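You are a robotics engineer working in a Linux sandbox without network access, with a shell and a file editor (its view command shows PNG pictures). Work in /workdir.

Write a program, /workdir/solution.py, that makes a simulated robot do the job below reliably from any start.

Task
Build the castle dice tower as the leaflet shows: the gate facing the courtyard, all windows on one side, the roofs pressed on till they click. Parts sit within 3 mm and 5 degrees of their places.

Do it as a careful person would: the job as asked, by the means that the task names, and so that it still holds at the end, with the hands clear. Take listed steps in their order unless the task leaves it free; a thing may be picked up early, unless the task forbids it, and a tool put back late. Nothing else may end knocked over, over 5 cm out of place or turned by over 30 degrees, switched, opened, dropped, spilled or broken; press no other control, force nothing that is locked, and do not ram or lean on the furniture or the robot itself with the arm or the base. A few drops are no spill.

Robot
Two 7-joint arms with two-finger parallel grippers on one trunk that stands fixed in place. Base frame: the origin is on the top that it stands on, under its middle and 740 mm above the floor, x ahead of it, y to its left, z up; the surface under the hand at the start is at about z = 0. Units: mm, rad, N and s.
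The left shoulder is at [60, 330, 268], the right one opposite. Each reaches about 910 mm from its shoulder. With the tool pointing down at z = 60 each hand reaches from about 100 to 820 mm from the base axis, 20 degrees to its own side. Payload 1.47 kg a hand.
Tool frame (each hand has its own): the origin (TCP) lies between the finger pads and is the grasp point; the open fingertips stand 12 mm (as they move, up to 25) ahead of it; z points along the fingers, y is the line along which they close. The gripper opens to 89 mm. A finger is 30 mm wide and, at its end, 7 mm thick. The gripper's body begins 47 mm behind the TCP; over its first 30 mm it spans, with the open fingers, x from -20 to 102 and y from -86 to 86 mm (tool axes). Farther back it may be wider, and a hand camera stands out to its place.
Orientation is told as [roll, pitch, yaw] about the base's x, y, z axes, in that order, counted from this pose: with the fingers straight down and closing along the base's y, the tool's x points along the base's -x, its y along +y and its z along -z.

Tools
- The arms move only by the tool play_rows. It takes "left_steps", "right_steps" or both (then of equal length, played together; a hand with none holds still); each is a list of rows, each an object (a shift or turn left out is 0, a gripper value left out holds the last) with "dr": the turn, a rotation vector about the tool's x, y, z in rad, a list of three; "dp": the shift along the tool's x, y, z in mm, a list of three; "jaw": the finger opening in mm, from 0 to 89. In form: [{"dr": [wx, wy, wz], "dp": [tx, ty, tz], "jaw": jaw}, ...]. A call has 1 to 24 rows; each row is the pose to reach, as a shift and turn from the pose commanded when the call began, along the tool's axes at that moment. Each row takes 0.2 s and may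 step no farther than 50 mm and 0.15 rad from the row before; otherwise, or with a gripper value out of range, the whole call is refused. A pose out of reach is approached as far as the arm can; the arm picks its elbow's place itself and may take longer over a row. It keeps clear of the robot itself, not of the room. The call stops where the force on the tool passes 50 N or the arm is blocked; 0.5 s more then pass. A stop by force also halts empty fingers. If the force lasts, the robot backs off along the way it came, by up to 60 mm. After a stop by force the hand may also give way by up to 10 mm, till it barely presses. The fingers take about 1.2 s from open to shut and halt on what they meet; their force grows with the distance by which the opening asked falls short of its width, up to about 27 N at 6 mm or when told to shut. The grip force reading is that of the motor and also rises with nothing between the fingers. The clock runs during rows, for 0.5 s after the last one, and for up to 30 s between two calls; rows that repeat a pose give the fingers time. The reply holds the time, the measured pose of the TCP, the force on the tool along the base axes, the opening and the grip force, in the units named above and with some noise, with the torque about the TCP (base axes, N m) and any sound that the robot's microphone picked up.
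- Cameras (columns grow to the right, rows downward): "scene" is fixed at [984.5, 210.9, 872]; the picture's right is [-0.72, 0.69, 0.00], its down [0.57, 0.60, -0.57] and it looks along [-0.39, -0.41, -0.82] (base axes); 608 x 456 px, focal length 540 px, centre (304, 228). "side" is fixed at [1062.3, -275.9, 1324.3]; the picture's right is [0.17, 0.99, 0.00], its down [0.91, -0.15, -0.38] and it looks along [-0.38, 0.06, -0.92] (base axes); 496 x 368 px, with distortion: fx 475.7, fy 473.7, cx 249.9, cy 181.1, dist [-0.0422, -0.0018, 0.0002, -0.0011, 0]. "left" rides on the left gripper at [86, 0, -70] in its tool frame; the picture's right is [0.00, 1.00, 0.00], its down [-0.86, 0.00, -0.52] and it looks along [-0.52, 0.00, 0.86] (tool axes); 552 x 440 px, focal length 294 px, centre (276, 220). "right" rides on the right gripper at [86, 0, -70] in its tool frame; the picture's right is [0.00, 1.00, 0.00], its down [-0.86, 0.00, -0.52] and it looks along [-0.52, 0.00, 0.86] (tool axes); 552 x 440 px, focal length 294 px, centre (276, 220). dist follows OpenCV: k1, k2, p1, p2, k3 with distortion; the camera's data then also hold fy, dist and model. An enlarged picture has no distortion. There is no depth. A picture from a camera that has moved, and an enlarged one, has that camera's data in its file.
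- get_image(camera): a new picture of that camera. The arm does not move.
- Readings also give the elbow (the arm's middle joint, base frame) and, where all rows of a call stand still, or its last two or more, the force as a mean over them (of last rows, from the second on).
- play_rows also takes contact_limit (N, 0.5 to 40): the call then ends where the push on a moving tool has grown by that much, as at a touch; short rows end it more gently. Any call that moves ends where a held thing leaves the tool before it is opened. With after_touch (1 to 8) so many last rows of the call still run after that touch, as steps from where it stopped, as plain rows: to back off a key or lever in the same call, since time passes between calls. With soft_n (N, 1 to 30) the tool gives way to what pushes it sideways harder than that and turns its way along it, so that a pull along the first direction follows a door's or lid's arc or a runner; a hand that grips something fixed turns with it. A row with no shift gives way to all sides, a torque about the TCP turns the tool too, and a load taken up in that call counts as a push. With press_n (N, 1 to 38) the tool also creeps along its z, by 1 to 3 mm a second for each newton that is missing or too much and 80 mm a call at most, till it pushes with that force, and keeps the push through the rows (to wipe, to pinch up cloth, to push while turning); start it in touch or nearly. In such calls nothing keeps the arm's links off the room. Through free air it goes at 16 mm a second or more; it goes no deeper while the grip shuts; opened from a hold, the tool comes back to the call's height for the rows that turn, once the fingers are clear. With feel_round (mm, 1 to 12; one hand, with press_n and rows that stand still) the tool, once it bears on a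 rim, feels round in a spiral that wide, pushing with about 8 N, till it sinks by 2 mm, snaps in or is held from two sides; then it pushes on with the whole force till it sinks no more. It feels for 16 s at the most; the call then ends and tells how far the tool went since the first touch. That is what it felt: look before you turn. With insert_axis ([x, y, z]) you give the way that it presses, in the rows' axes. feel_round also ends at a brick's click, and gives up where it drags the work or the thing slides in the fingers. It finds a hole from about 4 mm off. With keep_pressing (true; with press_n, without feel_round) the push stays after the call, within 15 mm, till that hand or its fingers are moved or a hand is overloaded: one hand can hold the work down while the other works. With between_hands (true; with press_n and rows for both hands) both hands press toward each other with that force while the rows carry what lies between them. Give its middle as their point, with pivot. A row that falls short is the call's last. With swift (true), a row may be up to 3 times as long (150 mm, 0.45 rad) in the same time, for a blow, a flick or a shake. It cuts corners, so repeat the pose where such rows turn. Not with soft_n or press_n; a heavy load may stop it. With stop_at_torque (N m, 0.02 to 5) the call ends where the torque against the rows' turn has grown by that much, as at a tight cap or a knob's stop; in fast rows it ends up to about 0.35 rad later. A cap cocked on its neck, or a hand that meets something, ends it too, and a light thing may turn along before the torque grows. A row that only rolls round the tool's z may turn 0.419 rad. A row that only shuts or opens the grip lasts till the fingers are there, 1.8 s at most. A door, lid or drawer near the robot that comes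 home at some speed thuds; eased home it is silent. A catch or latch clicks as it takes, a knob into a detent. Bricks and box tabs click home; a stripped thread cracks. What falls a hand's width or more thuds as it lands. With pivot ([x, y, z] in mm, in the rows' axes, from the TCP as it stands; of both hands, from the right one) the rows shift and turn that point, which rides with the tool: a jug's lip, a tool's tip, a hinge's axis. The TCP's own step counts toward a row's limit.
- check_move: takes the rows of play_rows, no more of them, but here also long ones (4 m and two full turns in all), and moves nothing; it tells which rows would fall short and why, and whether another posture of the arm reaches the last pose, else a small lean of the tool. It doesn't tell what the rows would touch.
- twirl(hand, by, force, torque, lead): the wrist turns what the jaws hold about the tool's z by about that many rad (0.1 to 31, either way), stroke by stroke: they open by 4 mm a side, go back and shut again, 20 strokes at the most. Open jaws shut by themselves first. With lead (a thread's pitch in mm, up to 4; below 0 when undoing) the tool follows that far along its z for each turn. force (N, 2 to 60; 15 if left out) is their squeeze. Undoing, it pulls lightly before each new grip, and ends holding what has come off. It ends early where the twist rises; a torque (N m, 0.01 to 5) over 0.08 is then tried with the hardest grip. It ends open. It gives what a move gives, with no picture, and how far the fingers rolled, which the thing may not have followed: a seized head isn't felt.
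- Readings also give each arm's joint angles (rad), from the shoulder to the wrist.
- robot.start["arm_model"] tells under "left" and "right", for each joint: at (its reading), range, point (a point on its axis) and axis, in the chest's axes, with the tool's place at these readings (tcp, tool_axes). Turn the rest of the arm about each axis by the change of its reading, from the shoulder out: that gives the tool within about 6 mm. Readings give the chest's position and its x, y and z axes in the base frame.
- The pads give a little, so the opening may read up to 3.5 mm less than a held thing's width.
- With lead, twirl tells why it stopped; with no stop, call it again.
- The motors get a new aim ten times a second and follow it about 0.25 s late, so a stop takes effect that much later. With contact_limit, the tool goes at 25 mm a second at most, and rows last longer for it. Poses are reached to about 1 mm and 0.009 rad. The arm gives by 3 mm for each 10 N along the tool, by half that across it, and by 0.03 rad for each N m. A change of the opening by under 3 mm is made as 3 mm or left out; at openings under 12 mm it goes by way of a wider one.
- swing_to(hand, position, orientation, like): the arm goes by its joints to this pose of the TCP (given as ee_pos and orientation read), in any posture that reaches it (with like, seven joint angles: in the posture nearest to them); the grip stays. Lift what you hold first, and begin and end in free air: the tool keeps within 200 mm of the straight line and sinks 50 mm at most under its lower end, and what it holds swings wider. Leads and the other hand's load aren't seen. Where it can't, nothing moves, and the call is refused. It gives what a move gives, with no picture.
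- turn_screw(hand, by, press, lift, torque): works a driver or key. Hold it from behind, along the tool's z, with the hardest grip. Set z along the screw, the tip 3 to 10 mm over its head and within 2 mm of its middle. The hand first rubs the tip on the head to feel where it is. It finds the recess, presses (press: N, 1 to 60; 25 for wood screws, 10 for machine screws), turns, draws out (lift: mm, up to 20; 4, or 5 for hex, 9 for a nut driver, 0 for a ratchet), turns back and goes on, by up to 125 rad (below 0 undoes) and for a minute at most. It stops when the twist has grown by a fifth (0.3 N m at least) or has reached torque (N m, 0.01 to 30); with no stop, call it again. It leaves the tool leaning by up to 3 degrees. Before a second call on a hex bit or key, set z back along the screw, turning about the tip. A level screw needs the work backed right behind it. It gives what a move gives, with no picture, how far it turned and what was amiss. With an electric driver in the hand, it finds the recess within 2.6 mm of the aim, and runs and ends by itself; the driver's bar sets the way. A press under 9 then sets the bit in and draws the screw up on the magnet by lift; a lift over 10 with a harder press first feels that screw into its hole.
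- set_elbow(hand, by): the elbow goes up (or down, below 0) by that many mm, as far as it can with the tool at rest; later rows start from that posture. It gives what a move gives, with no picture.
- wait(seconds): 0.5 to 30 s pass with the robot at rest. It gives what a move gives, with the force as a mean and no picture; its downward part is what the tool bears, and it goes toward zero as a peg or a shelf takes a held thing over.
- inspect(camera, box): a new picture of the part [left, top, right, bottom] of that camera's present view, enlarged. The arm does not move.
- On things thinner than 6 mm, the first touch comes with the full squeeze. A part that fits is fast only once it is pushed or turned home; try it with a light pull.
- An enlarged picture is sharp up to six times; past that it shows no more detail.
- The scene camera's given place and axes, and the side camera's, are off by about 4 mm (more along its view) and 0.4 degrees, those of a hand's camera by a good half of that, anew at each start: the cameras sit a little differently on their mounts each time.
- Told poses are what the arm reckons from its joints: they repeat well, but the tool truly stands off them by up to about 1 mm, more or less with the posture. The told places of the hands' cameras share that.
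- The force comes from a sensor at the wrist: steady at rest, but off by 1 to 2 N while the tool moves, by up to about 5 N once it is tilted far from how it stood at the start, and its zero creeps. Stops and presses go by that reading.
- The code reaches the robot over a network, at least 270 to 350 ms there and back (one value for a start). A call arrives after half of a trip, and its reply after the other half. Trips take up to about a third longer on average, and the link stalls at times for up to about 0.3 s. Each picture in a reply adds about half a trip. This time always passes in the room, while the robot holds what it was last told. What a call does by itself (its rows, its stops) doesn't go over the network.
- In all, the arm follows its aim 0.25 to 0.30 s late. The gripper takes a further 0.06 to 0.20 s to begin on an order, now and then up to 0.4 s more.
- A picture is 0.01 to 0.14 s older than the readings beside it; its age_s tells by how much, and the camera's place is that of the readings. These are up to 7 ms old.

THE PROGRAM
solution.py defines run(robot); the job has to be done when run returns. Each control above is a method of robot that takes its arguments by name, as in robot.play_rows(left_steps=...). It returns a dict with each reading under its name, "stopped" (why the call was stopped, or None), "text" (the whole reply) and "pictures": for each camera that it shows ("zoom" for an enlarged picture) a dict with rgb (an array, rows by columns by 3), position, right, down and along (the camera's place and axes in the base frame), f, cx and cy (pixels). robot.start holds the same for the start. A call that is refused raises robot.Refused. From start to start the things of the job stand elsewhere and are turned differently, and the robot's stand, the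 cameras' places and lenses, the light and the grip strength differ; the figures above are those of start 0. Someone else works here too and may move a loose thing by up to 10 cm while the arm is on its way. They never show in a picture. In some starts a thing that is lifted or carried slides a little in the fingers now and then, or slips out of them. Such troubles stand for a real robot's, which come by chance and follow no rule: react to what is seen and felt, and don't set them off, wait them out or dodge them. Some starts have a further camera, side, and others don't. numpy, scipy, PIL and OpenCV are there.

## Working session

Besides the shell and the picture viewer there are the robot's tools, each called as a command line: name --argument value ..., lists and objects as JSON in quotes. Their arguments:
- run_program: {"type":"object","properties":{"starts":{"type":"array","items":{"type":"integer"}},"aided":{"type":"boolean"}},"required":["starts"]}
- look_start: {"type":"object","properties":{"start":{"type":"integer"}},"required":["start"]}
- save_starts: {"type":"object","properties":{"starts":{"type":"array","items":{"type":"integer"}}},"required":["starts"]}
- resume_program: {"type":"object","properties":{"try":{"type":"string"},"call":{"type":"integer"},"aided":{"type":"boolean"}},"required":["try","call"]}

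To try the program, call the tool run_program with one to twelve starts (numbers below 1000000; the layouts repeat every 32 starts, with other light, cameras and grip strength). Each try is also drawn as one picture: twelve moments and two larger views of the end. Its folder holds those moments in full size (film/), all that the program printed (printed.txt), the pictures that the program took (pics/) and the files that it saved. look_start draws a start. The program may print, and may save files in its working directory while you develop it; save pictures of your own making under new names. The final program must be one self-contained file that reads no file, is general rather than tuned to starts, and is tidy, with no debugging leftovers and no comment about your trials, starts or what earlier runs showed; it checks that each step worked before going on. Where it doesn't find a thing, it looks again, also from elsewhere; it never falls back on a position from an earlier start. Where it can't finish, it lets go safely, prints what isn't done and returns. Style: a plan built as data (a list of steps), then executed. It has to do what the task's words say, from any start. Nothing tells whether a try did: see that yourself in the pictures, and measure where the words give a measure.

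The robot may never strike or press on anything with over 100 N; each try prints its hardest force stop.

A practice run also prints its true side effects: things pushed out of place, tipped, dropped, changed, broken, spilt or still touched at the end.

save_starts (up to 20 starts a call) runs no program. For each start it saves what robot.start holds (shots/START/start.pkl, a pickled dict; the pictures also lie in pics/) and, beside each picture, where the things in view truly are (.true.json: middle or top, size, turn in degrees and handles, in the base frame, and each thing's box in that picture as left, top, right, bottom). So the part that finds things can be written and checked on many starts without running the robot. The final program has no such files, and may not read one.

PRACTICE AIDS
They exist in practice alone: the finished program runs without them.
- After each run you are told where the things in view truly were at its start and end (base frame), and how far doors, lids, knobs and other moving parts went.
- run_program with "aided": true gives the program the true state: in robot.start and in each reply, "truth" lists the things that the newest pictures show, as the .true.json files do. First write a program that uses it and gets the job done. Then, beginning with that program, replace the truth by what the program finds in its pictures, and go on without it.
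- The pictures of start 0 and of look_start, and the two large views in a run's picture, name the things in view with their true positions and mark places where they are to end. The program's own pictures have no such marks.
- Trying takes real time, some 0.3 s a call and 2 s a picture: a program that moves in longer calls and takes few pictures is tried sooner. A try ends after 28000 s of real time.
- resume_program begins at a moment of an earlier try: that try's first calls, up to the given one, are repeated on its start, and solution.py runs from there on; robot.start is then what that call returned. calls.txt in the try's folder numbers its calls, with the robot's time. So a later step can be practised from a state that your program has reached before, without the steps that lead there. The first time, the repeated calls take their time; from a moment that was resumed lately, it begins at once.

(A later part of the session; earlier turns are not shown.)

```bash
cd /workdir && cat src/g_builder.py; cat dev/hook.py; cat dev/mk.sh; cat dev/offline.py; cat dev/sub.py
```

```text
# ------------------------------------------------------------------ building

# where to aim a round part, in turn: along and across the camera's view
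ASIDES = [(0, 0), (0, 0), (1, 0), (-1, 0), (0, 1), (0, -1), (2, 0), (-2, 0), (1.3, 1.3), (-1.3, -1.3)]


@dataclass(frozen=True)
class Fitting:
    """How a part goes into or onto the one under it."""
    depth: float  # from the first touch to where it rests
    caught: float  # the depth from which it can no longer stand on the rim
    tilt: tuple = None  # degrees toward x and y with which a square part is dipped in
    force: float = 2.0


@dataclass(frozen=True)
class Step:
    action: str
    kind: str
    on: str = None
    fitting: Fitting = None
    seats: tuple = ()  # x, y, z and heading in degrees, in the courtyard's frame


class Builder(Table):
    """Carries out the steps."""

    checked = False  # whether the castle was looked over since it was last worked on

    def work_off(self, plan):
        """Keeps at the first step that is not done, and recovers from mishaps."""
        mishaps = Counter()
        for _ in range(80):
            step = next((step for step in plan if self.left_of(step)), None)
            if step is None or mishaps[step] > 7:
                return
            self.checked = False
            if not self.attempt(getattr(self, step.action), step):
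                mishaps[step] += 1
                for arm in self.arms:
                    arm.shunned.append(arm.goal)
                    self.attempt(self.let_go, arm)
                if self.built() and not any(arm.load for arm in self.arms):
                    self.attempt(self.check)

    def attempt(self, action, *arguments):
        try:
            action(*arguments)
        except (Trouble, self.robot.Refused) as trouble:
            print(f"{action.__name__}: {trouble}")
            return False
        return True

    def left_of(self, step):
        """What a step still has to do: the empty seats, the roofs that have not clicked, or the last look."""
        if step.action == "check":
            return not self.checked
        if step.action == "press":
            return [thing for thing in self.all(step.kind) if not thing.clicked]
        taken = [thing.seat for thing in self.all(step.kind) if thing.seat is not None]
        seats = [frame(seat[:3], seat[3] * DEG) for seat in step.seats]
        return [seat for seat in seats if all(apart(seat, other) > 1 for other in taken)]

    def let_go(self, arm):
        """Sets down what the hand still holds, where it came from unless that is a tight holder, and lifts it."""
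        if arm.load:
            places = self.free_places(arm.load) if arm.load.shape.holder else []
            lifted = [shifted(place, arm.grip.dig * UP) for place in places] + [arm.origin]
            costs = grip_costs(arm, [arm.grip], lifted, self.solids(arm.load), letting_go=True)[0]
            costs[-1] = 100
            self.set_down(arm, (places + [arm.origin])[np.argmin(costs + 0.005 * np.arange(len(costs)))])
        self.lift_off(arm)

    def lift_off(self, arm):
        """Raises an empty hand if it is near anything."""
        if clearance(carried(arm.tool[None], hand_balls(round(arm.opening))), self.solids())[0] < 14:
            arm.glide(shifted(arm.tool, HOVER * UP))

    # ---- taking and putting down

    def fetch(self, step):
        """Builds one part in, or sets it down in a way that lets it be built in."""
        loose = [thing for thing in self.all(step.kind) if thing.seat is None]
        self.seek([self.courtyard] + ([thing for thing in loose if thing.known] or loose)[:1])
        thing = max((thing for thing in loose if thing.known), key=lambda thing: round(lean(thing.pose)))
        seats = [seat @ turn for seat in self.left_of(step) for turn in equal_turns(thing.shape)]
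        for _ in range(4):
            ways, final = self.choose(thing, [self.courtyard.pose @ seat for seat in seats])
            if not ways:
                self.drag(thing)
                raise Trouble(f"no grip suited the {thing.kind} where it lay")
            if self.approach(thing, ways[0]):
                break
        else:
            raise Trouble(f"the {thing.kind} shows differently from each side")
        first, last = ways[0], ways[-1]
        self.take(thing, first)
        first.arm.glide(shifted(first.arm.tool, HOVER * UP))
        if last is not first:
            self.hand_over(thing, first, last)
        seat = inv(self.courtyard.pose) @ last.end
        if min(apart(seat, other) for other in seats) < 1:
            self.build_in(last.arm, step, seat)
            thing.seat = seat if final else None
        else:
            self.set_down(last.arm, last.end)

    def choose(self, thing, goals):
        """The transfers to make now, and whether they end at one of the goals or only at a better place."""
        shape, solids, places = thing.shape, self.solids(thing), self.free_places(thing)
        plan = partial(best_transfer, self.arms, shape, thing.pose, solids=solids)
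        if shape.nips and abs(thing.pose[2, 1]) > 0.75:
            pair = best_handover(self.arms, shape, thing.pose, goals, solids)
            if pair:
                return pair, True
            way = plan([place for place in places if apart(place, thing.pose) > 50], holds=nips)
            return [way] if way else [], False
        sides_unknown = shape.ramp is not None and lean(thing.pose) > 0.6
        way = None if sides_unknown else plan(goals)
        if way:
            return [way], True
        if shape.sway:  # a pennant waits in its pillar, with the flag turned aside
            places = [goals[0] @ frame(yaw=turn) for turn in np.arange(30, 360, 30) * DEG]
        way = (plan([place for place in places if not sides_unknown or lean(place) < 0.2], onward=goals)
               or plan([place for place in places if lean(place) < lean(thing.pose) - 0.5]))
        return [way] if way else [], False

    def approach(self, thing, way):
        """Brings the hand over the part and looks again; tells whether the transfer still suits."""
        arm, planned = way.arm, way.source
        if arm.opening > way.grip.opening + 3:
            arm.jaw(way.grip.opening)
        self.travel(arm, shifted(planned @ way.grip.hold, HOVER * UP))
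        self.sight(arm, thing)
        way.source = min(thing.pose @ np.array(equal_turns(thing.shape)), key=partial(angle_between, planned))
        cost = posture_costs(arm, (way.source @ way.grip.hold)[None], way.grip.opening, self.solids(thing), least=0.3)
        return thing.shape.farthest(way.source, planned) < 6 and np.isfinite(cost[0])

    def take(self, thing, way):
        arm, grip = way.arm, way.grip
        tool, point = way.source @ grip.hold @ frame((0, 0, grip.dig)), (0, 0, fingertip(grip.width))
        arm.glide(shifted(tool, (HOVER - 15) * UP), point=point, jaw=grip.opening)
        if abs(arm.opening - grip.opening) > 2:
            arm.jaw(grip.opening)
        arm.glide(tool, pace=4, point=point, contact_limit=5)
        reached = norm(arm.tool[:3, 3] - tool[:3, 3]) < 2.5
        if reached:
            arm.jaw(0)
        if not reached or abs(arm.opening - grip.width) > 1.8:
            arm.jaw(grip.opening)
            arm.glide(shifted(arm.tool, HOVER * UP))
            thing.known = False
            raise Trouble(f"the fingers did not get hold of the {thing.kind}")
        hold = inv(inv(arm.tool) @ way.source)
        centring = (inv(grip.hold) - inv(hold))[1, 3]
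        arm.grip = replace(grip, hold=hold @ frame((0, -centring, 0)))
        arm.load, arm.origin = thing, way.source

    def hand_over(self, thing, first, second):
        """The first hand holds the part up, the second takes it, and the first draws back."""
        giver, taker = first.arm, second.arm
        self.travel(giver, first.end @ giver.grip.hold)
        self.measure_load(giver, giver.look(thing.shape.surroundings(thing.pose, 15)))
        second.source = thing.pose @ inv(first.end) @ second.source
        taker.jaw(second.grip.opening)
        self.move(taker, shifted(second.source @ second.grip.hold, HOVER * UP))
        self.take(thing, second)
        giver.load, taker.origin = None, thing.berth
        giver.jaw(first.grip.width + 2 * RELEASE)
        giver.glide(giver.tool @ frame((0, 0, -80)))

    def fingertips_over(self, tip, solids):
        """Shuts the hand that best reaches the point and brings it above; gives the arm and its pose in touch."""
        tools = np.array([frame(tip, yaw, tilt) @ DOWN @ frame((0, 0, -fingertip(0)))
                          for yaw, tilt in product(np.arange(0, 360, 15) * DEG, (0, -0.2, 0.2))])
        costs = np.array([posture_costs(arm, tools, 0, solids) + arm.resting
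                          + [0.3 * angle_between(arm.tool, tool) + 10 * lean(tool @ DOWN) for tool in tools]
                          for arm in self.arms])
        if not np.isfinite(costs.min()):
            raise Trouble("no hand reaches it with its fingertips")
        which, how = np.unravel_index(costs.argmin(), costs.shape)
        arm, tool = self.arms[which], tools[how]
        if arm.opening > 2:
            arm.jaw(0)
        self.travel(arm, shifted(tool, HOVER * UP))
        return arm, tool

    def drag(self, thing):
        """Draws a part toward more room, with the shut fingertips on top of it."""
        corners, solids = apply(thing.pose, thing.shape.corners), self.solids(thing)
        shifts = Shape.circle(0, 0, 0, 40, 16)
        room = [sum(np.clip(np.min([shape.distance(apply(inv(pose), corners + share * shift + 3 * UP))
                                    for shape, pose in solids], axis=0), -5, 15).mean() for share in (0.3, 0.6, 1))
                for shift in shifts]
        thing.known = False
        arm, tool = self.fingertips_over(np.r_[thing.middle[:2], corners[:, 2].max() + 3], solids)
        arm.glide(shifted(tool, 5 * UP))
        if arm.glide(shifted(tool, -20 * UP), pace=1, contact_limit=3)["stopped"]:
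            shift = shifts[np.argmax(room)] @ arm.tool[:3, :3]
            arm.bear_down([{"dp": (shift * k / 16).tolist()} for k in range(1, 17)], 4, soft_n=8)
        arm.glide(shifted(arm.tool, HOVER * UP))

    def release(self, arm):
        width, arm.load = arm.grip.width, None
        arm.jaw(width + 2 * RELEASE)
        arm.glide(shifted(arm.tool, HOVER * UP))

    def set_down(self, arm, place):
        thing = arm.load
        self.travel(arm, shifted(place, HOVER * UP) @ arm.grip.hold)
        self.measure_load(arm, arm.look(thing.shape.surroundings(thing.pose, 15)))
        if arm.aim(shifted(place, 15 * UP), within=0.5 if thing.shape.holder else 2):
            arm.carry(shifted(place, -5 * UP), pace=1, force=2)
        self.release(arm)
        thing.pose = place

    # ---- building in

    def measure_load(self, arm, view):
        """Measures how the part sits in the fingers; that it has slid is believed only on good evidence."""
        shape, pose = arm.load.shape, arm.load.pose
        others, about = self.occluders(arm, arm.load), arm.tool @ frame((0, 0, fingertip(arm.grip.width) - 8))
        near = partial(best_start, view, shape, others=others, about=about)
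        depth, twist = 0.1 if shape.turns or arm.grip.felt else 0.5, 0.012 + 2 * shape.sway
        start = near(pose, (3, 0, 0, 0, 0.02, 0))
        best = fit(view, shape, pose, (1.5, 0.3, depth, 0.004, 0.02, twist), others, about, start)
        for pitch in np.linspace(-0.32, 0.32, 9) if best.quality < 0.8 else ():
            start = near(about @ frame(pitch=pitch) @ inv(about) @ pose, (7, 0, 9, 0, 0.04, 0))
            start = near(start, (2, 0, 2, 0, 0.04, 0))
            slid = fit(view, shape, pose, (5, 0.3, 8, 0.004, 0.3, twist), others, about, start)
            slid.quality -= 0.1 + 0.008 * shape.farthest(pose, slid.pose)
            best = max(best, slid, key=lambda result: result.quality)
        if best.quality > 0.38:
            arm.holds_at(best.pose)

    def feel_load(self, arm, mouth, fitting):
        """Takes a touch on the rim as a measure of how far from the camera the part is held."""
        pose = arm.load.pose
        height = apply(pose, arm.load.shape.corners)[:, 2].min() - mouth[2, 3]
        error = height - np.clip(height, -np.inf if fitting.tilt else -1.2, 0.3)
        ray = pose[:3, 3] - (arm.tool @ arm.mount)[:3, 3]
        if 0 < abs(error) < 8 and abs(ray[2]) > 0.35 * norm(ray):
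            arm.holds_at(shifted(pose, -ray * error / ray[2]))
            arm.grip = replace(arm.grip, felt=True)

    def follow(self, arm, view, host):
        """Refits a built part that should be about where it was; tells whether it is."""
        others = self.occluders(arm, host)
        from_aside = abs(view.eye[2] - host.middle[2]) < 0.4 * norm(view.eye - host.middle)
        start = best_start(view, host.shape, host.pose, (5, 5, 1.5 * from_aside, 0, 0, 0.05), others)
        result = fit(view, host.shape, host.pose, (5, 5, 0.3, 1e-5, 1e-5, 0.1), others, start=start)
        if result.quality > DOUBTFUL:
            self.relocate(host, result.pose)
        return result.quality > DOUBTFUL

    def target(self, host, seat, fitting):
        """The seat's pose now. A square part takes its heading from its host, any other from the courtyard."""
        pose = host.pose @ inv(host.seat) @ seat
        return pose if fitting.tilt else frame(pose[:3, 3], heading(self.courtyard.pose @ seat))

    def mouth_seen(self, arm, host, seat, fitting, height=None):
        """Looks at the held part and its host together; gives the pose in which it would just touch."""
        thing = arm.load
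        for _ in range(3):
            mouth = shifted(self.target(host, seat, fitting), fitting.depth * UP)
            if height:
                arm.carry(shifted(mouth, height * UP))
            view = arm.look(np.r_[thing.shape.surroundings(thing.pose, 6), Shape.circle(*mouth[:3, 3], 40)])
            self.measure_load(arm, view)
            if self.follow(arm, view, host):
                return shifted(self.target(host, seat, fitting), fitting.depth * UP)
            arm.glide(shifted(arm.tool, HOVER * UP))
            self.courtyard.known = False
            self.seek([self.courtyard])
            self.travel(arm, shifted(self.target(host, seat, fitting), HOVER * UP) @ arm.grip.hold)
        raise Trouble(f"the {host.kind} does not show under the {thing.kind}")

    def build_in(self, arm, step, seat):
        thing, fitting = arm.load, step.fitting
        host = min(self.all(step.on), key=lambda host: apart(host.seat, seat))
        self.travel(arm, shifted(self.target(host, seat, fitting), HOVER * UP) @ arm.grip.hold)
        for attempt in range(4 if fitting.tilt else len(ASIDES)):
            for height in (None,) if fitting.tilt else (8,) if attempt else (22, 8):
                mouth = self.mouth_seen(arm, host, seat, fitting, height)
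            if (self.dip_in if fitting.tilt else self.drop_in)(arm, mouth, fitting, attempt):
< truncated lines 288-335 >
...[2]) * bool(thing.shape.turns) > 4 * DEG:
            raise Trouble(f"the {thing.kind} does not sit right")
        thing.seat, thing.pose = seat, frame((*result.pose[:2, 3], target[2, 3]), heading(result.pose))

    def press(self, step):
        """Presses one roof home with the shut fingers, harder each time, till it clicks."""
        roof = self.left_of(step)[0]
        tip = apply(roof.pose, roof.shape.corners[:, 2].max() * UP)
        arm, tool = self.fingertips_over(tip, self.solids(*self.all(step.kind)))
        clicks = arm.clicks
        for force in (20, 28, 36):
            arm.glide(shifted(tool, 4 * UP))
            if not arm.glide(shifted(tool, -8 * UP), pace=1, contact_limit=3)["stopped"]:
                break
            arm.bear_down([{}] * 6, force)
            arm.glide(shifted(arm.tool, 15 * UP))
            roof.clicked = arm.clicks > clicks
            if roof.clicked:
                break
        if not roof.clicked:
            raise Trouble("the roof did not click")

    def check(self, step=None):
        """Looks the castle over; a part that has left its seat counts as loose again."""
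        self.seek([self.courtyard])
        arm = self.hover_over(self.courtyard.middle)
        if arm is None:
            raise Trouble("no hand gets above the castle")
        view = arm.look(np.concatenate([apply(part.pose, part.shape.corners) for part in [self.courtyard] + self.built()]))
        if not self.follow(arm, view, self.courtyard):
            self.courtyard.known = False
            raise Trouble("the courtyard is not where it was")
        for part in sorted(self.built(), key=lambda part: -part.seat[2, 3]):
            if self.is_gone(arm, view, part):
                print(f"check: a {part.kind} has left its seat")
                part.seat, part.known, part.clicked = None, False, False
        self.checked = True


# ------------------------------------------------------------------ the leaflet's plan

FLOOR = COURT_TOP - SOCKET_DEPTH
STOREY = Fitting(SOCKET_DEPTH, caught=1.8, tilt=(2, 2))
POLE = Fitting(14, caught=4)

PLAN = [
    Step("fetch", "pillar", "courtyard", Fitting(SOCKET_DEPTH, caught=2.5, tilt=(4, 4)),
         ((PILLAR_X, -SIDE_Y, FLOOR, 0), (PILLAR_X, SIDE_Y, FLOOR, 0))),
    Step("fetch", "short rampart", "courtyard", Fitting(SOCKET_DEPTH, caught=2.6, tilt=(2, 4)),
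         ((PILLAR_X, 0, FLOOR, 90),)),
    Step("fetch", "long rampart", "courtyard", Fitting(SOCKET_DEPTH, caught=2.8, tilt=(1.5, 4)),
         ((RAMPART_X, -SIDE_Y, FLOOR, 0), (RAMPART_X, SIDE_Y, FLOOR, 0))),
    Step("fetch", "gatehouse", "courtyard", STOREY, ((TOWER_X, 0, FLOOR, 0),)),
    Step("fetch", "beige storey", "gatehouse", STOREY, ((TOWER_X, 0, 62, 0),)),
    Step("fetch", "purple storey", "beige storey", STOREY, ((TOWER_X, 0, 104, 0),)),
    Step("fetch", "crown", "purple storey", STOREY, ((TOWER_X, 0, 146, 0),)),
    Step("fetch", "roof", "crown", Fitting(4.8, caught=3, force=6),
         tuple((TOWER_X + x, y, 181.2, 0) for x, y in product((-PEG_XY, PEG_XY), repeat=2))),
    Step("press", "roof"),
    Step("fetch", "red pennant", "pillar", POLE, ((PILLAR_X, -SIDE_Y, 38, 0),)),
    Step("fetch", "yellow pennant", "pillar", POLE, ((PILLAR_X, SIDE_Y, 38, 0),)),
    Step("check", "castle"),
]

KIT = {  # what lies where, the larger things first
    "courtyard": ["courtyard"],
    "orange tray": ["orange tray", "purple storey", "beige storey", "gatehouse", "crown"],
    "white tray": ["white tray", *2 * ["long rampart"], "short rampart", *4 * ["roof"], *2 * ["pillar"],
                   "red pennant", "yellow pennant"],
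}


def run(robot):
    builder = Builder(robot, [Thing(kind, home) for home, kinds in KIT.items() for kind in kinds])
    if builder.attempt(builder.survey):
        builder.work_off(PLAN)
    builder.attempt(builder.park)
    undone = [f"{step.action} {step.kind}" for step in PLAN if builder.left_of(step)]
    print("Not done: " + ", ".join(undone) if undone else "The castle is built.")


# ---- development log
import pickle as _pickle, time as _time, sys as _sys, traceback as _tb
np.set_printoptions(precision=2, suppress=True, linewidth=250)
_LOG, _STATE, _LINES, _print = [], {}, [], print


def print(*a):
    line = ' '.join(map(str, a))
    _LINES.append(line)
    if not line.startswith((' ', '=')):
        _print(line)


class _Proxy:
    def __init__(self, robot):
        self._r, self.start, self.Refused, self.n = robot, robot.start, robot.Refused, _STATE.get('n', 0)

    def __getattr__(self, name):
        def call(**kw):
            self.n += 1
            try:
                r = getattr(self._r, name)(**kw)
            except self.Refused as e:
                self.n -= 1
                print(f'    #{self.n} REFUSED {name} {e}')
                raise
            side = kw.get('hand') or ('left' if 'left_steps' in kw else 'right' if 'right_steps' in kw else None)
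            if side:
                rows = kw.get(side + '_steps', [{}])
                opt = {k: np.round(v, 2).tolist() for k, v in kw.items() if k in ('contact_limit', 'press_n', 'insert_axis', 'soft_n')}
                heard = [l for l in r['text'].split('\n') if l.startswith('heard')]
                who = [f.f_code.co_name for f, _ in _tb.walk_stack(_sys._getframe(1))]
                who = [w for w in who if w not in ('play', 'glide', 'carry', 'w', 'swing', 'bear_down', 'call')][:2]
                print(f"    #{self.n} t{r['t']:.0f} {side[0]} {name[:5]} {'<'.join(who)} n{len(rows)} {opt or ''} p{np.array(r[side + '_ee_pos'])} "
                      f"F{np.array(r[side + '_wrist_force'])} o{r[side + '_opening']} {heard or ''} {(r['stopped'] or '')[:90]}")
            return r
        return call


def _wrap(owner, name, after=None, before=None):
    f = getattr(owner, name) if not isinstance(owner, dict) else owner[name]

    def w(*a, **k):
        b = before(*a, **k) if before else None
        t = _time.process_time()
        r = f(*a, **k)
        if after:
            after(r, b, _time.process_time() - t, *a, **k)
        return r
    w.__name__ = name
    owner.__setitem__(name, w) if isinstance(owner, dict) else setattr(owner, name, w)


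def _v(pose):
    return f"{pose[:3, 3]} h{heading(pose) / DEG:.1f} l{lean(pose) / DEG:.1f}"


def _d(a, b):
    v = to_vector(inv(a) @ b)
    return f"d{v[:3]} r{v[3:] / DEG}"


def _name(shape):
    return next((k for k, s in SHAPES.items() if s is shape), '?')


def _looked(view, b, dt, arm, points=None):
    table = _STATE['table']
    who = [f.f_code.co_name for f, _ in _tb.walk_stack(_sys._getframe(1)) if f.f_code.co_name not in ('w', 'close_up')][0]
    view.entry = dict(n=table.robot.n, who=who, side=arm.side, pose=view.pose, f=view.f, cx=view.centre[0] + .5, cy=view.centre[1] + .5,
                      png=cv2.imencode('.png', view.rgb)[1], mat=view.mat, tool=arm.tool, opening=arm.opening, fits=[],
                      things=[(t.kind, t.pose, t.seat, t is arm.load) for t in table.known()], leaflet=table.leaflet[1])
    _LOG.append(view.entry)
    print(f'    #{table.robot.n} look {len(_LOG) - 1} {who}')


def _fitted(r, b, dt, view, shape, pose, *a, **k):
    who = [f.f_code.co_name for f, _ in _tb.walk_stack(_sys._getframe(1)) if f.f_code.co_name not in ('w', 'close_up')][0]
    if who == 'measure_load' and a[0][0] > 4:
        _STATE.setdefault('wide', []).append(r)
        if len(_STATE['wide']) < 9:
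            return
        r = max(_STATE['wide'], key=lambda x: x.quality + (x is r) * -(0.1 + 0.008 * shape.farthest(pose, r.pose)))
        _STATE['wide'] = []
        print(f'      wide q{r.quality:.2f} {_d(pose, r.pose)}')
    elif who not in ('lock_on', 'search', 'calibrate', 'lock_on_askew') and hasattr(view, 'entry'):
        view.entry['fits'].append((who, _name(shape), pose, r.pose, r.quality))
        print(f'      {who} {_name(shape)} q{r.quality:.2f} {_d(pose, r.pose)}')


def _sighted(r, b, dt, table, thing, pose, view, others):
    view.entry['fits'].append(('note', thing.kind, pose, thing.pose, 1))
    print(f'      seen {thing.kind} {_v(thing.pose)}')


def _chosen(r, b, dt, table, thing, goals):
    ways, final = r
    if not ways:
        print(f"== {thing.kind} NO WAY w0 from {_v(thing.pose)} ({dt:.0f}s)")
    for way in ways:
        print(f"== {thing.kind} {'RELAY' * (not final)}{'HAND' * (len(ways) > 1)} {way.arm.side} c{way.cost:.1f} tilt {lean(way.source @ way.grip.hold @ DOWN) / DEG:.0f}>"
              f"{lean(way.end @ way.grip.hold @ DOWN) / DEG:.0f} w{way.grip.width} from {_v(way.source)} to {_v(way.end)} ({dt:.0f}s)")


def _played(r, b, dt, arm, rows, **options):
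    if arm.load and 'mouth' in _STATE:
        print(f"         rel {_d(_STATE['mouth'], arm.load.pose)}")


def _enter(table, arm, mouth, fitting, attempt):
    _STATE['mouth'] = mouth


def _leave(r, b, dt, table, arm, mouth, fitting, attempt):
    del _STATE['mouth']
    print(f"   in {arm.load.kind} attempt {attempt} {r} {_d(mouth, arm.load.pose)}")


def _snapshot(table, step=None):
    holder = lambda shape: next((k for k, s in SHAPES.items() if s.holder is shape), None)
    lens = lambda v: dict(f=v.f, cx=v.centre[0] + .5, cy=v.centre[1] + .5, size=v.size, mat=v.mat)
    _SNAPS[table.robot.n] = dict(n=table.robot.n, things=[dict(vars(t)) for t in table.things], arm_model=table.robot.start['arm_model'],
                                 fixtures=[(holder(s), p) for s, p in table.fixtures[1:]], leaflet=(LEAFLETS.index(table.leaflet[0]), table.leaflet[1]),
                                 arms=[(a.mount, lens(a.lens)) for a in table.arms])
    print(f'   snapshot {table.robot.n}')


def _restore(table, snap):
    for t, d in zip(table.things, snap['things']):
        vars(t).update(d)
    table.fixtures[1:] = [(SHAPES[k].holder, p) for k, p in snap['fixtures']]
    table.leaflet = LEAFLETS[snap['leaflet'][0]], snap['leaflet'][1]
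    for a, (mount, lens) in zip(table.arms, snap['arms']):
        a.mount, a.lens.mat, a.settled = mount, lens['mat'], False


_SNAPS = {}
for _n in ('fetch', 'press'):
    _wrap(Builder, _n, None, _snapshot)
_wrap(Arm, 'holds_at', None, lambda arm, pose: print(f'      holds {_d(arm.load.pose, pose)} in tool {(inv(arm.tool) @ pose)[:3, 3]}'))
_wrap(Arm, 'look', _looked)
_wrap(Arm, 'play', _played)
_wrap(globals(), 'fit', _fitted)
_wrap(globals(), 'lock_on', _fitted)
_wrap(globals(), 'lock_on_askew', _fitted)
_wrap(Table, 'note_sighting', _sighted)
_wrap(Table, 'candidates', lambda r, b, dt, table, view, thing, others: print(
    f'      search {thing.kind} {dt:.0f}s', *[f'{x.quality:.2f}@{x.pose[0, 3]:.0f},{x.pose[1, 3]:.0f}' + 'L' * int(lean(x.pose) > .2) for x in r[:6]]))
_wrap(Table, '__init__', lambda r, b, dt, table, *a: _STATE.update(table=table))
_wrap(Table, 'survey', lambda r, b, dt, table: print('   leaflet', LEAFLETS.index(table.leaflet[0]), _v(table.leaflet[1])))
_wrap(Builder, 'choose', _chosen)
_wrap(Builder, 'dip_in', _leave, _enter)
_wrap(Builder, 'drop_in', _leave, _enter)
_run = run


def run(robot):
    snap = globals().get('_RESUME')
    if snap:
        _STATE['n'] = snap['n']
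    proxy = _Proxy(robot)
    if snap:
        pictures = {side: dict(lens, rgb=np.zeros((*lens['size'][::-1], 3), 'u1'), position=np.zeros(3), right=(1, 0, 0), down=(0, 1, 0), along=(0, 0, 1))
                    for side, (_, lens) in zip(('left', 'right'), snap['arms'])}
        proxy.start = dict(robot.start, arm_model=snap['arm_model'], pictures=pictures)
        if 'left_ee_pos' not in proxy.start:
            proxy.start = dict(proxy.wait(seconds=0.5), arm_model=snap['arm_model'], pictures=pictures)
        Table.survey = lambda table: _restore(table, snap)
    try:
        _run(proxy)
    finally:
        _pickle.dump(_SNAPS, open('snaps.pkl', 'wb'))
        _pickle.dump(_LOG, open('log.pkl', 'wb'))
        open('dev.txt', 'w').write('\n'.join(_LINES) + '\n')
#!/bin/bash
cd /workdir; if [ "$1" = final ]; then cat src/*.py > solution.py; else cat src/*.py dev/hook.py $1 > solution.py; fi
python -c "import solution" && python -m pyflakes solution.py 2>/dev/null | head
"""a Builder set up from the truth of a saved start, for planning without the robot"""
import sys; sys.path.insert(0,'/workdir/dev')
from load import *; from views import *
M=load(); globals().update({k:v for k,v in vars(M).items() if not k.startswith('__')})
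np.set_printoptions(precision=2,suppress=True,linewidth=200)
LEAF=pickle.load(open('/workdir/tmp/leaf.pkl','rb'))
class R: pass
def builder(s):
    r=R(); r.start=start(s)
    b=Builder(r,[Thing(kind,home) for home,kinds in KIT.items() for kind in kinds])
    for t in truth(s):
        k=kind_of(t); p=true_pose(M,t)
        if t['tilt']>20: p=SHAPES[k].stood(p,4)
        th=[x for x in b.all(k) if not x.known]
        if th: b.relocate(th[0],p)
    def mean(*kinds): return np.mean([t.pose[:3,3] for t in b.known() if t.kind in kinds],0)
    lr=b.all('long rampart')[0].pose; h=heading(lr)
    sr=b.all('short rampart')[0].pose[:3,3]; d=(sr-mean('long rampart'))[:2]; 
    if d@[np.cos(h),np.sin(h)]<0: h+=np.pi
    b.relocate(b.all('white tray')[0],frame(sr*(1,1,0),h)@frame((-75,95,0),np.pi/2))
    b.relocate(b.all('orange tray')[0],frame(mean('gatehouse','crown','beige storey','purple storey')*(1,1,0),h+np.pi/2))
    b.leaflet=(LEAFLETS[0],LEAF[s][0]) if s!=25 else (LEAFLETS[1],frame((334,-117,0),44*DEG))
    return b
def desc(ways,final):
    if not ways: return 'NONE'
    return ('' if final else 'RELAY ')+'+'.join(f"{w.arm.side[0]} c{w.cost:.1f} t{lean(w.source@w.grip.hold@DOWN)/DEG:.0f}>{lean(w.end@w.grip.hold@DOWN)/DEG:.0f}" for w in ways)
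def simulate(b,mess=None,quiet=True):
    out=[]
    for step in PLAN:
        if step.action!='fetch': continue
        while b.left_of(step):
            loose=[t for t in b.all(step.kind) if t.seat is None and t.known]
            if not loose: out.append(step.kind+' unseen'); break
            t=max(loose,key=lambda t:round(lean(t.pose)))
            tag=mess(b,t) if mess else ''
            seats=[seat@turn for seat in b.left_of(step) for turn in equal_turns(t.shape)]
            ds=[]; t0=time.time(); L='L'*int(lean(t.pose)>1); show=bool(tag)
            for k in range(4):
                ways,final=b.choose(t,[b.courtyard.pose@x for x in seats]); ds.append(desc(ways,final))
                show|=not final or ways[0].cost>1.5
                if not ways or final: break
                t.pose=ways[-1].end
            if show: out.append(f"{t.kind[:5]}{L}{tag or ''} {' / '.join(ds)} ({time.time()-t0:.0f}s)")
            t.seat=seats[ways[-1].goal if ways and final else 0]; t.pose=b.courtyard.pose@t.seat
    return out
if __name__=='__main__':
    for s in map(int,sys.argv[1:]): print(s,' | '.join(simulate(builder(s))),flush=True)
def sub(p,*pairs):
    p='/workdir/src/'+p; s=open(p).read()
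    for a,b in zip(pairs[::2],pairs[1::2]):
        assert s.count(a)==1,(p,a,s.count(a)); s=s.replace(a,b)
    open(p,'w').write(s)
```

```bash
cd /workdir && sed -n 280,340p src/g_builder.py; cat dev/sum.py; cat dev/views.py; cat dev/load.py; cat dev/show.py; cat tmp/b1.py
```

```text
    def build_in(self, arm, step, seat):
        thing, fitting = arm.load, step.fitting
        host = min(self.all(step.on), key=lambda host: apart(host.seat, seat))
        self.travel(arm, shifted(self.target(host, seat, fitting), HOVER * UP) @ arm.grip.hold)
        for attempt in range(4 if fitting.tilt else len(ASIDES)):
            for height in (None,) if fitting.tilt else (8,) if attempt else (22, 8):
                mouth = self.mouth_seen(arm, host, seat, fitting, height)
            if (self.dip_in if fitting.tilt else self.drop_in)(arm, mouth, fitting, attempt):
                break
            self.feel_load(arm, mouth, fitting)
            arm.glide(shifted(arm.tool, (45 if fitting.tilt else 8) * UP), pace=8)
        else:
            raise Trouble(f"the {thing.kind} does not go into its place")
        self.release(arm)
        self.confirm(arm, thing, host, seat, fitting)

    def dip_in(self, arm, mouth, fitting, attempt):
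        """Dips a square part's low corner into the socket, slides it till it drops in and sets it upright."""
        side = (-1) ** (len(self.built()) + attempt)
        along, across = side * DEG * np.array(fitting.tilt)
        start = mouth @ frame((-1.5 * side, -1.5 * side, 0), pitch=along, roll=-across)
        if not (arm.carry(shifted(start, 20 * UP)) and arm.aim(shifted(start, 7 * UP), within=0.7)):
            return False
        arm.carry(shifted(start, -8 * UP), pace=1, force=fitting.force)
        for slides in range(5):
            if mouth[2, 3] - arm.load.pose[2, 3] > fitting.caught:
                break
            if slides == 4 or arm.load.pose[2, 3] > mouth[2, 3] + 3.5:
                return False
            shift = np.round((inv(arm.tool) @ mouth)[:3, :3] @ (side, side, 0))
            arm.bear_down([{"dp": [0, 0, 0]}] + [{"dp": shift.tolist()}] * 5, 3)
        turn = to_vector(inv(arm.tool) @ mouth @ arm.grip.hold)[3:]
        arm.bear_down([{"dr": (turn * min(1, k / 6)).tolist()} for k in range(1, 11)], 4,
                      pivot=inv(arm.grip.hold)[:3, 3].tolist())
        return mouth[2, 3] - arm.load.pose[2, 3] > 3

    def drop_in(self, arm, mouth, fitting, attempt):
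        """Lowers a round part straight onto its peg or into its hole; later attempts aim a little aside."""
        away = heading(arm.tool @ arm.mount @ frame(pitch=-np.pi / 2))
        aside = apply(frame(yaw=away), (*ASIDES[attempt], 0))
        if not arm.aim(shifted(mouth, aside + 4 * UP)):
            return False
        arm.carry(shifted(mouth, aside - (fitting.depth + 4) * UP), pace=1, force=fitting.force)
        return mouth[2, 3] - arm.load.pose[2, 3] > fitting.caught

    def confirm(self, arm, thing, host, seat, fitting):
        """Looks whether the part sits in its seat, and counts it as built in if so."""
        thing.pose = self.target(host, seat, fitting)
        view = arm.look(thing.shape.surroundings(thing.pose, 22))
        self.follow(arm, view, host)
        target, others = self.target(host, seat, fitting), self.occluders(arm, thing)
        start = best_start(view, thing.shape, target, (3, 3, 0, *[1.5 * thing.shape.sway] * 2, 0.1 * bool(thing.shape.turns)), others)
        result = fit(view, thing.shape, target, (3, 3, 0.3, *[0.004 + thing.shape.sway] * 2, 0.1), others, start=start)
        shift, turn = np.split(to_vector(inv(target) @ result.pose), 2)
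        thing.pose, thing.known = result.pose, result.quality > DOUBTFUL
        if not thing.known or norm(shift) > 2.8 or abs(turn[2]) * bool(thing.shape.turns) > 4 * DEG:
            raise Trouble(f"the {thing.kind} does not sit right")
        thing.seat, thing.pose = seat, frame((*result.pose[:2, 3], target[2, 3]), heading(result.pose))

    def press(self, step):
        """Presses one roof home with the shut fingers, harder each time, till it clicks."""
"""compact summary of a run: one line a part"""
import sys,re
for run in sys.argv[1:]:
    print('#####',run); cur=''
    last=''
    for l in open(f'/workdir/runs/{run}/dev.txt'):
        l=l.rstrip(); t=l.split()
        if not t: continue
        m=re.match(r'\s+#(\d+) t(\d+)',l)
        if m: last=f'#{m[1]}'
        if l.startswith('=='):
            print(cur); cur=last+' '+re.sub(r' w[\d.]+ from.*','',l[3:]).replace('  ',' ').replace('tilt ','')+':'
        elif not l.startswith(' '): cur+=f' !!{last} '+l
        elif m and 'heard' in l: cur+=' ['+re.search(r"heard: ([^']*)",l)[1]+']'
        elif t[0].startswith('#') and t[1]=='look': cur+=f' L{t[2]}' if t[3] in('sight','overview') else ''
        elif t[0] in('sight','follow','confirm','measure_load'):
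            q=re.search(r'q(\d\.\d+)',l)[1]; d=[float(x) for x in re.search(r'd\[(.*?)\]',l)[1].split()]; n=sum(x*x for x in d)**.5
            cur+=' '+t[0][0]+q.lstrip('0')+(f'({n:.1f})' if n>2 else '')
        elif t[0]=='in': cur+=' <'+('ok' if 'True' in l else 'MISS')+' '+re.search(r'd\[(.*?)\]',l)[1].split()[2]+'>'
        elif 'REFUSED' in l: cur+=' R'
    print(cur,last)
import pickle,cv2,numpy as np
def view_of(M,e):
    return M.View(dict(f=e['f'],cx=e['cx'],cy=e['cy'],rgb=cv2.imdecode(e['png'],1)),e['pose'],e['mat'])
KIND={'courtyard':'courtyard','gatehouse':'gatehouse','beige':'beige storey','purple':'purple storey','crown':'crown','long':'long rampart','short':'short rampart','pillar':'pillar','red':'red pennant','yellow':'yellow pennant','roof':'roof'}
def kind_of(t): return [v for k,v in KIND.items() if k in t['name'].split()][0]
def true_pose(M,t):
    k=kind_of(t); sh=M.SHAPES[k]; yaw=np.radians(t['yaw'])
    if k=='short rampart': yaw+=np.pi/2
    rot=M.frame(yaw=yaw)
    if t['tilt']>20: rot=M.frame(yaw=yaw)@M.frame(pitch=np.radians(t['tilt']))
    return M.shifted(rot,np.array(t['centre'])-M.apply(rot,sh.middle))
import glob,pickle,json,sys,time
G={}
def load(parts=None):
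    src=''.join(open(f).read() for f in sorted(glob.glob('/workdir/src/*.py')) if parts is None or f.split('/')[-1][0] in parts)
    open('/workdir/tmp/_all.py','w').write(src)
    sys.path.insert(0,'/workdir/tmp')
    import importlib; return importlib.import_module('_all')
def truth(s):
    T=[]
    for f in glob.glob(f'/workdir/shots/{s%32}/pics/*.true.json'):
        for t in json.load(open(f))['things']:
            if not any(u['name']==t['name'] and u['centre']==t['centre'] for u in T): T.append(t)
    return T
def start(s): return pickle.load(open(f'/workdir/shots/{s}/start.pkl','rb'))
def draw(view,items,im=None,gamma=.8):
    import cv2,numpy as np
    if im is None: im=(255*(view.rgb[...,::-1]/255.)**gamma).astype('u1').copy()
    for it in items:
        shape,pose=it[:2]; others=it[2] if len(it)>2 else ()
        _,px,_=view.edge_points(shape,pose,others)
        for u in px: cv2.circle(im,tuple(np.round(u*16).astype(int)),13,(0,255,0) if len(it)<4 else it[3],-1,cv2.LINE_AA,4)
    return im
def sheet(ims,n,out,size=None):
    import cv2,numpy as np
    size=size or ims[0].shape[1::-1]
    ims=[cv2.resize(i,size,interpolation=cv2.INTER_AREA) for i in ims]
    while len(ims)%n: ims.append(ims[0]*0)
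    cv2.imwrite(out,np.vstack([np.hstack(ims[i:i+n]) for i in range(0,len(ims),n)]))
"""show.py run i j k ... : overlays of logged looks"""
import sys; sys.path.insert(0,'/workdir/dev')
from load import *; from views import *
M=load('abcd')
L=pickle.load(open(f'/workdir/runs/{sys.argv[1]}/log.pkl','rb')); ims=[]
raw='raw' in sys.argv
for i in [int(a) for a in sys.argv[2:] if a!='raw']:
    e=L[i]; v=view_of(M,e); items=[]
    for who,k,p0,p1,q in e['fits']:
        if k not in M.SHAPES or raw: continue
        oth=[(M.SHAPES[kk],p) for kk,p,_,_ in e['things'] if not (kk==k and M.apart(p,p0)<15)]+[(M.fingers_shape(round(e['opening'])),e['tool'])]
        items.append((M.SHAPES[k],p1,oth,(0,255,0) if q>.62 else (0,0,255)))
    im=draw(v,items); cv2.putText(im,f"{i} {e['who']} "+' '.join(f'{f[4]:.2f}' for f in e['fits'][:6]),(4,16),0,.5,(255,255,0),1); ims.append(im)
sheet(ims,3 if len(ims)!=4 else 2,'/workdir/tmp/a.png')
import sys,re; sys.path.insert(0,'/workdir/dev')
from calib import *
import time
rng=np.random.default_rng(0)
def settle(view,sh,pose,others,about):
    twist=3*sh.wobble
    res=[]
    st=M.best_start(view,sh,pose,(2,0,1,0,.03,0),others,about)
    res.append(M.fit(view,sh,pose,(1.5,.3,.4,.004,.03,twist),others,about,st))
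    for pitch in np.arange(-.32,.33,.08):
        st=about@M.frame(pitch=pitch)@M.inv(about)@pose
        st=M.best_start(view,sh,st,(7,0,9,0,.04,0),others,about)
        st=M.best_start(view,sh,st,(2,0,2,0,.04,0),others,about)
        res.append(M.fit(view,sh,pose,(5,.3,8,.004,.3,twist),others,about,st))
    return res
for r,lim in(('014_start0',60),('014_start26',100)):
    L=pickle.load(open(f'/workdir/runs/{r}/log.pkl','rb'))
    for i,e in enumerate(L[:lim]):
        fs=[f for f in e['fits'] if f[0]=='measure_load']
        if not fs or (fs[0][1]=='roof' and i%4): continue
        k,p=fs[0][1],fs[0][2]; sh=M.SHAPES[k]; v=view_of(M,e); oth=others_of(e,k,p)
        about=e['tool']@M.frame((0,0,M.fingertip(e['opening'])-8)); t=time.time()
        res=settle(v,sh,p,oth,about); t=time.time()-t
        d=lambda a,b:M.to_vector(M.inv(about)@b@M.inv(a)@about)[[0,2,4]]*(1,1,57.3)
        best=max(res[1:],key=lambda x:x.quality)
        far=[x for x in res[1:] if M.norm(M.apply(x.pose,sh.corners)-M.apply(best.pose,sh.corners),axis=1).max()>1.5]
        out=''
        for n in range(4):
            slip=about@M.from_vector(rng.uniform(-1,1,6)*(4,0,6,0,.2,0))@M.inv(about)@best.pose
            rs=settle(v,sh,slip,oth,about); b=max(rs[1:],key=lambda x:x.quality)
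            out+=' | %.2f>%.2f e%.1f'%(rs[0].quality,b.quality,M.norm(M.apply(b.pose,sh.corners)-M.apply(best.pose,sh.corners),axis=1).max())
        print(r[4:],i,k[:9],'tight %.2f'%res[0].quality,d(p,res[0].pose),'wide %.2f'%best.quality,d(p,best.pose),'rival %.2f'%max([x.quality for x in far],default=0),'%.1fs'%t,out)
```

```bash
cd /workdir && ls runs | tail -30; python dev/sum.py 023_start36 023_start60 | cut -c1-330
```

```text
012_start25
012_start3
012_start9
013_start0
013_start26
014_start0
014_start26
015_start0
016_start0
017_start33
017_start34
017_start36
017_start39
017_start46
017_start49
017_start57
017_start63
018_start0
019_start63
020_start0
021_start0
022_start0
023_start33
023_start36
023_start46
023_start49
023_start51
023_start57
023_start60
023_start62
##### 023_start36
 L0 L2 L5
#16 pillar right c0.3 1>0: L14 s.80 m.33 f.93 <ok -6.67> f.93 c.75
#46 pillar right c0.0 0>0: L17 s.85 m.83 f.96 <ok -6.81> f.98 c.72
#65 short rampart RELAY left c0.3 0>0: L20 s.97 m.70
#85 short rampart right c0.3 0>0: L22 s.87 m.72 f.96 <ok -6.34> f.91 c.88
#105 long rampart right c0.3 8>7: L25 s.94 m.81 f.99 <ok -6.02> f.95 c.89
#127 long rampart left c1.0 15>15: L28 s.96 !!#137 fetch: the long rampart slipped out of the fingers f.96 L30
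#143 long rampart NO WAY: !!#154 fetch: no grip suited the long rampart where it lay f.97 L35 L40 L41 L42
#174 long rampart HAND left c0.3 11>90:
#174 long rampart HAND right c0.3 0>0: L44 s.59(2.7)
#179 long rampart HAND left c0.3 0>90:
#179 long rampart HAND right c0.3 0>0: L45 s.83 m.67 !!#199 fetch: the fingers did not get hold of the long rampart m.57 f.94 L49
#214 long rampart NO WAY: !!#225 fetch: no grip suited the long rampart where it lay f.95 L53
#230 long rampart HAND left c0.5 12>90:
#230 long rampart HAND right c0.0 0>0: L56 s.75(2.8) !!#242 fetch: the fingers did not get hold of the long rampart f.94 L58
#247 long rampart HAND left c0.5 12>90:
#247 long rampart HAND right c0.0 0>0: L61 s.73(3.0) m.78 m.71 f.97 <ok -6.48> f.94 c.88
#284 gatehouse right c0.7 7>7: L65 s.96 m.85 f1.00 <ok -6.12> f.96 c.87
#306 beige storey right c0.4 0>0: L68 s.88 m.33 f.99 <ok -6.08> f.92 c.98
#327 purple storey right c0.7 7>7: L71 s.96 m.36 f.99 <ok -5.99> f.96 c.93
#348 crown right c0.1 0>0: L74 s.82 m.76 f.95 <ok -6.51> f.89 c.83
#368 roof right c3.8 20>97: L77 s.91(4.8) m.69 f.85 m.67 f.89 <ok -4.55> f.82 c.92
#395 roof left c3.6 42>75: L81 s.93 R m.78 f.80 m.82 f.83 <MISS 0.88> m.83 f.86 <ok -3.93> f.78 c.92
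#425 roof right c0.3 0>0: L86 s.83(2.4) m.57 f.82 m.67 f.83 <ok -4.48> f.88 c.70
#451 roof right c0.7 7>8: L90 s.81 m.68 f.86 m.68 f.84 <ok -4.84> f.81 c.69 [snap] [snap] [snap] [snap]
#502 red pennant right c0.0 3>0: L94 s.80(3.1) m.58 f.76 m.63 f.73 <ok -13.53> f.72 c.67
#523 yellow pennant right c0.0 3>0: L98 s.82(3.6) m.63(3.0) f.77 m.57 f.77 <MISS -2.51> m.48 f.78 <ok -15.26> f.71 c.72 f.85 !!#562 The castle is built. #562
##### 023_start60
 L0 L2 L5
#14 pillar left c0.1 0>0: L13 s.87 m.72 f.98 <ok -6.3> f.97 c.86
#43 pillar right c0.3 0>0: L16 s.79 m.85 f.99 <ok -6.49> f.98 c.75
#64 short rampart right c0.3 8>7: L19 s.88 m.51 f.96 <MISS 1.19> m.59 f.97 <MISS 37.51> m.52 f.97 <MISS 1.11> m.58 f.98 <MISS 37.62> !!#105 fetch: the short rampart does not go into its place m.40(3.4) f.95
#114 short rampart right c0.2 0>0: L26 s.88 m.54 f.98 <ok -5.73> f.95 c.78
#135 long rampart right c0.0 0>0: L29 s.93 m.73 f.93 <ok -5.64> f.89 c.90
#157 long rampart right c0.0 0>0: L32 s.90 m.79 f.74 <ok -6.39> f.87 c.87
#178 gatehouse right c0.0 0>0: L35 s.94
#181 gatehouse right c0.0 0>0: L36 s1.00 !!#190 fetch: the fingers did not get hold of the gatehouse f.88 L38
#195 gatehouse right c0.0 0>0: L39 s1.00 m.74 f.93 <ok -5.77> f.97 c.90
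#217 beige storey RELAY right c2.5 45>45: L42 s.57
#221 beige storey right c0.8 0>0: L43 s1.00 m.79 f.96 <ok -6.16> f.80 c.99
#241 purple storey right c0.0 0>0: L46 s.99 m.40 f.96 <ok -6.53> f1.00 c.92
#261 crown right c0.1 0>0: L49 s.85 m.72 f.91 <ok -6.48> f.83 c.86
#281 roof left c3.5 42>75: L52 s.57(3.7) R m.80 f.88 m.78 f.88 <MISS 0.11> m.77 f.90 <MISS 1.23> m.72 f.88 <MISS 0.64> m.71 f.88 <ok -4.2> f.90 c.89
#326 roof left c3.3 42>75: L59 s.90(4.0) m.77 f.84 m.78 f.81 <MISS -0.66> m.76 f.82 <ok -3.79> f.75 c.87
#354 roof right c1.1 8>8: !!#359 fetch: the right arm finds no clear way f.79
#361 roof right c0.9 8>7: !!#364 fetch: the right arm finds no clear way f.80
#365 roof right c1.0 8>7: !!#369 fetch: the right arm finds no clear way f.83
#370 roof right c0.9 15>15: L68 s.79 m.72 f.80(2.1) m.72 f.74 <MISS -0.59> m.74 f.75 <ok -4.4> f.78 c.80
#398 roof right c0.1 0>0: L73 s.86 m.66 f.76 m.71 f.77 <ok -5.12> f.84 c.81(2.1) [snap] [snap] [snap] [snap]
#452 red pennant RELAY right c0.0 3>0: !!#452 fetch: the right arm finds no clear way f.80
#455 red pennant RELAY right c0.1 3>0: L78 s.87(2.8) m.71 f.80 m.70 f.79 <ok -14.44> f.66 c.77
#478 red pennant left c0.3 0>0: L82 s.83(2.7) m.72 f.84 m.71 f.78 <ok -13.45> f.82 c.75
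#501 yellow pennant RELAY right c1.5 4>8: !!#505 fetch: the right arm finds no clear way f.81
#507 yellow pennant RELAY left c1.7 34>37: L87 s.92(2.8) m.67 f.80 m.69 f.85 <ok -14.24> f.77 c.85(2.9) !!#529 fetch: the yellow pennant does not sit right f.88
#534 yellow pennant left c0.0 5>0: L92 s.78(3.6) m.59 f.94 m.62 f.81 <ok -14.3> f.83 c.81 f.89 !!#562 The castle is built. #562
```

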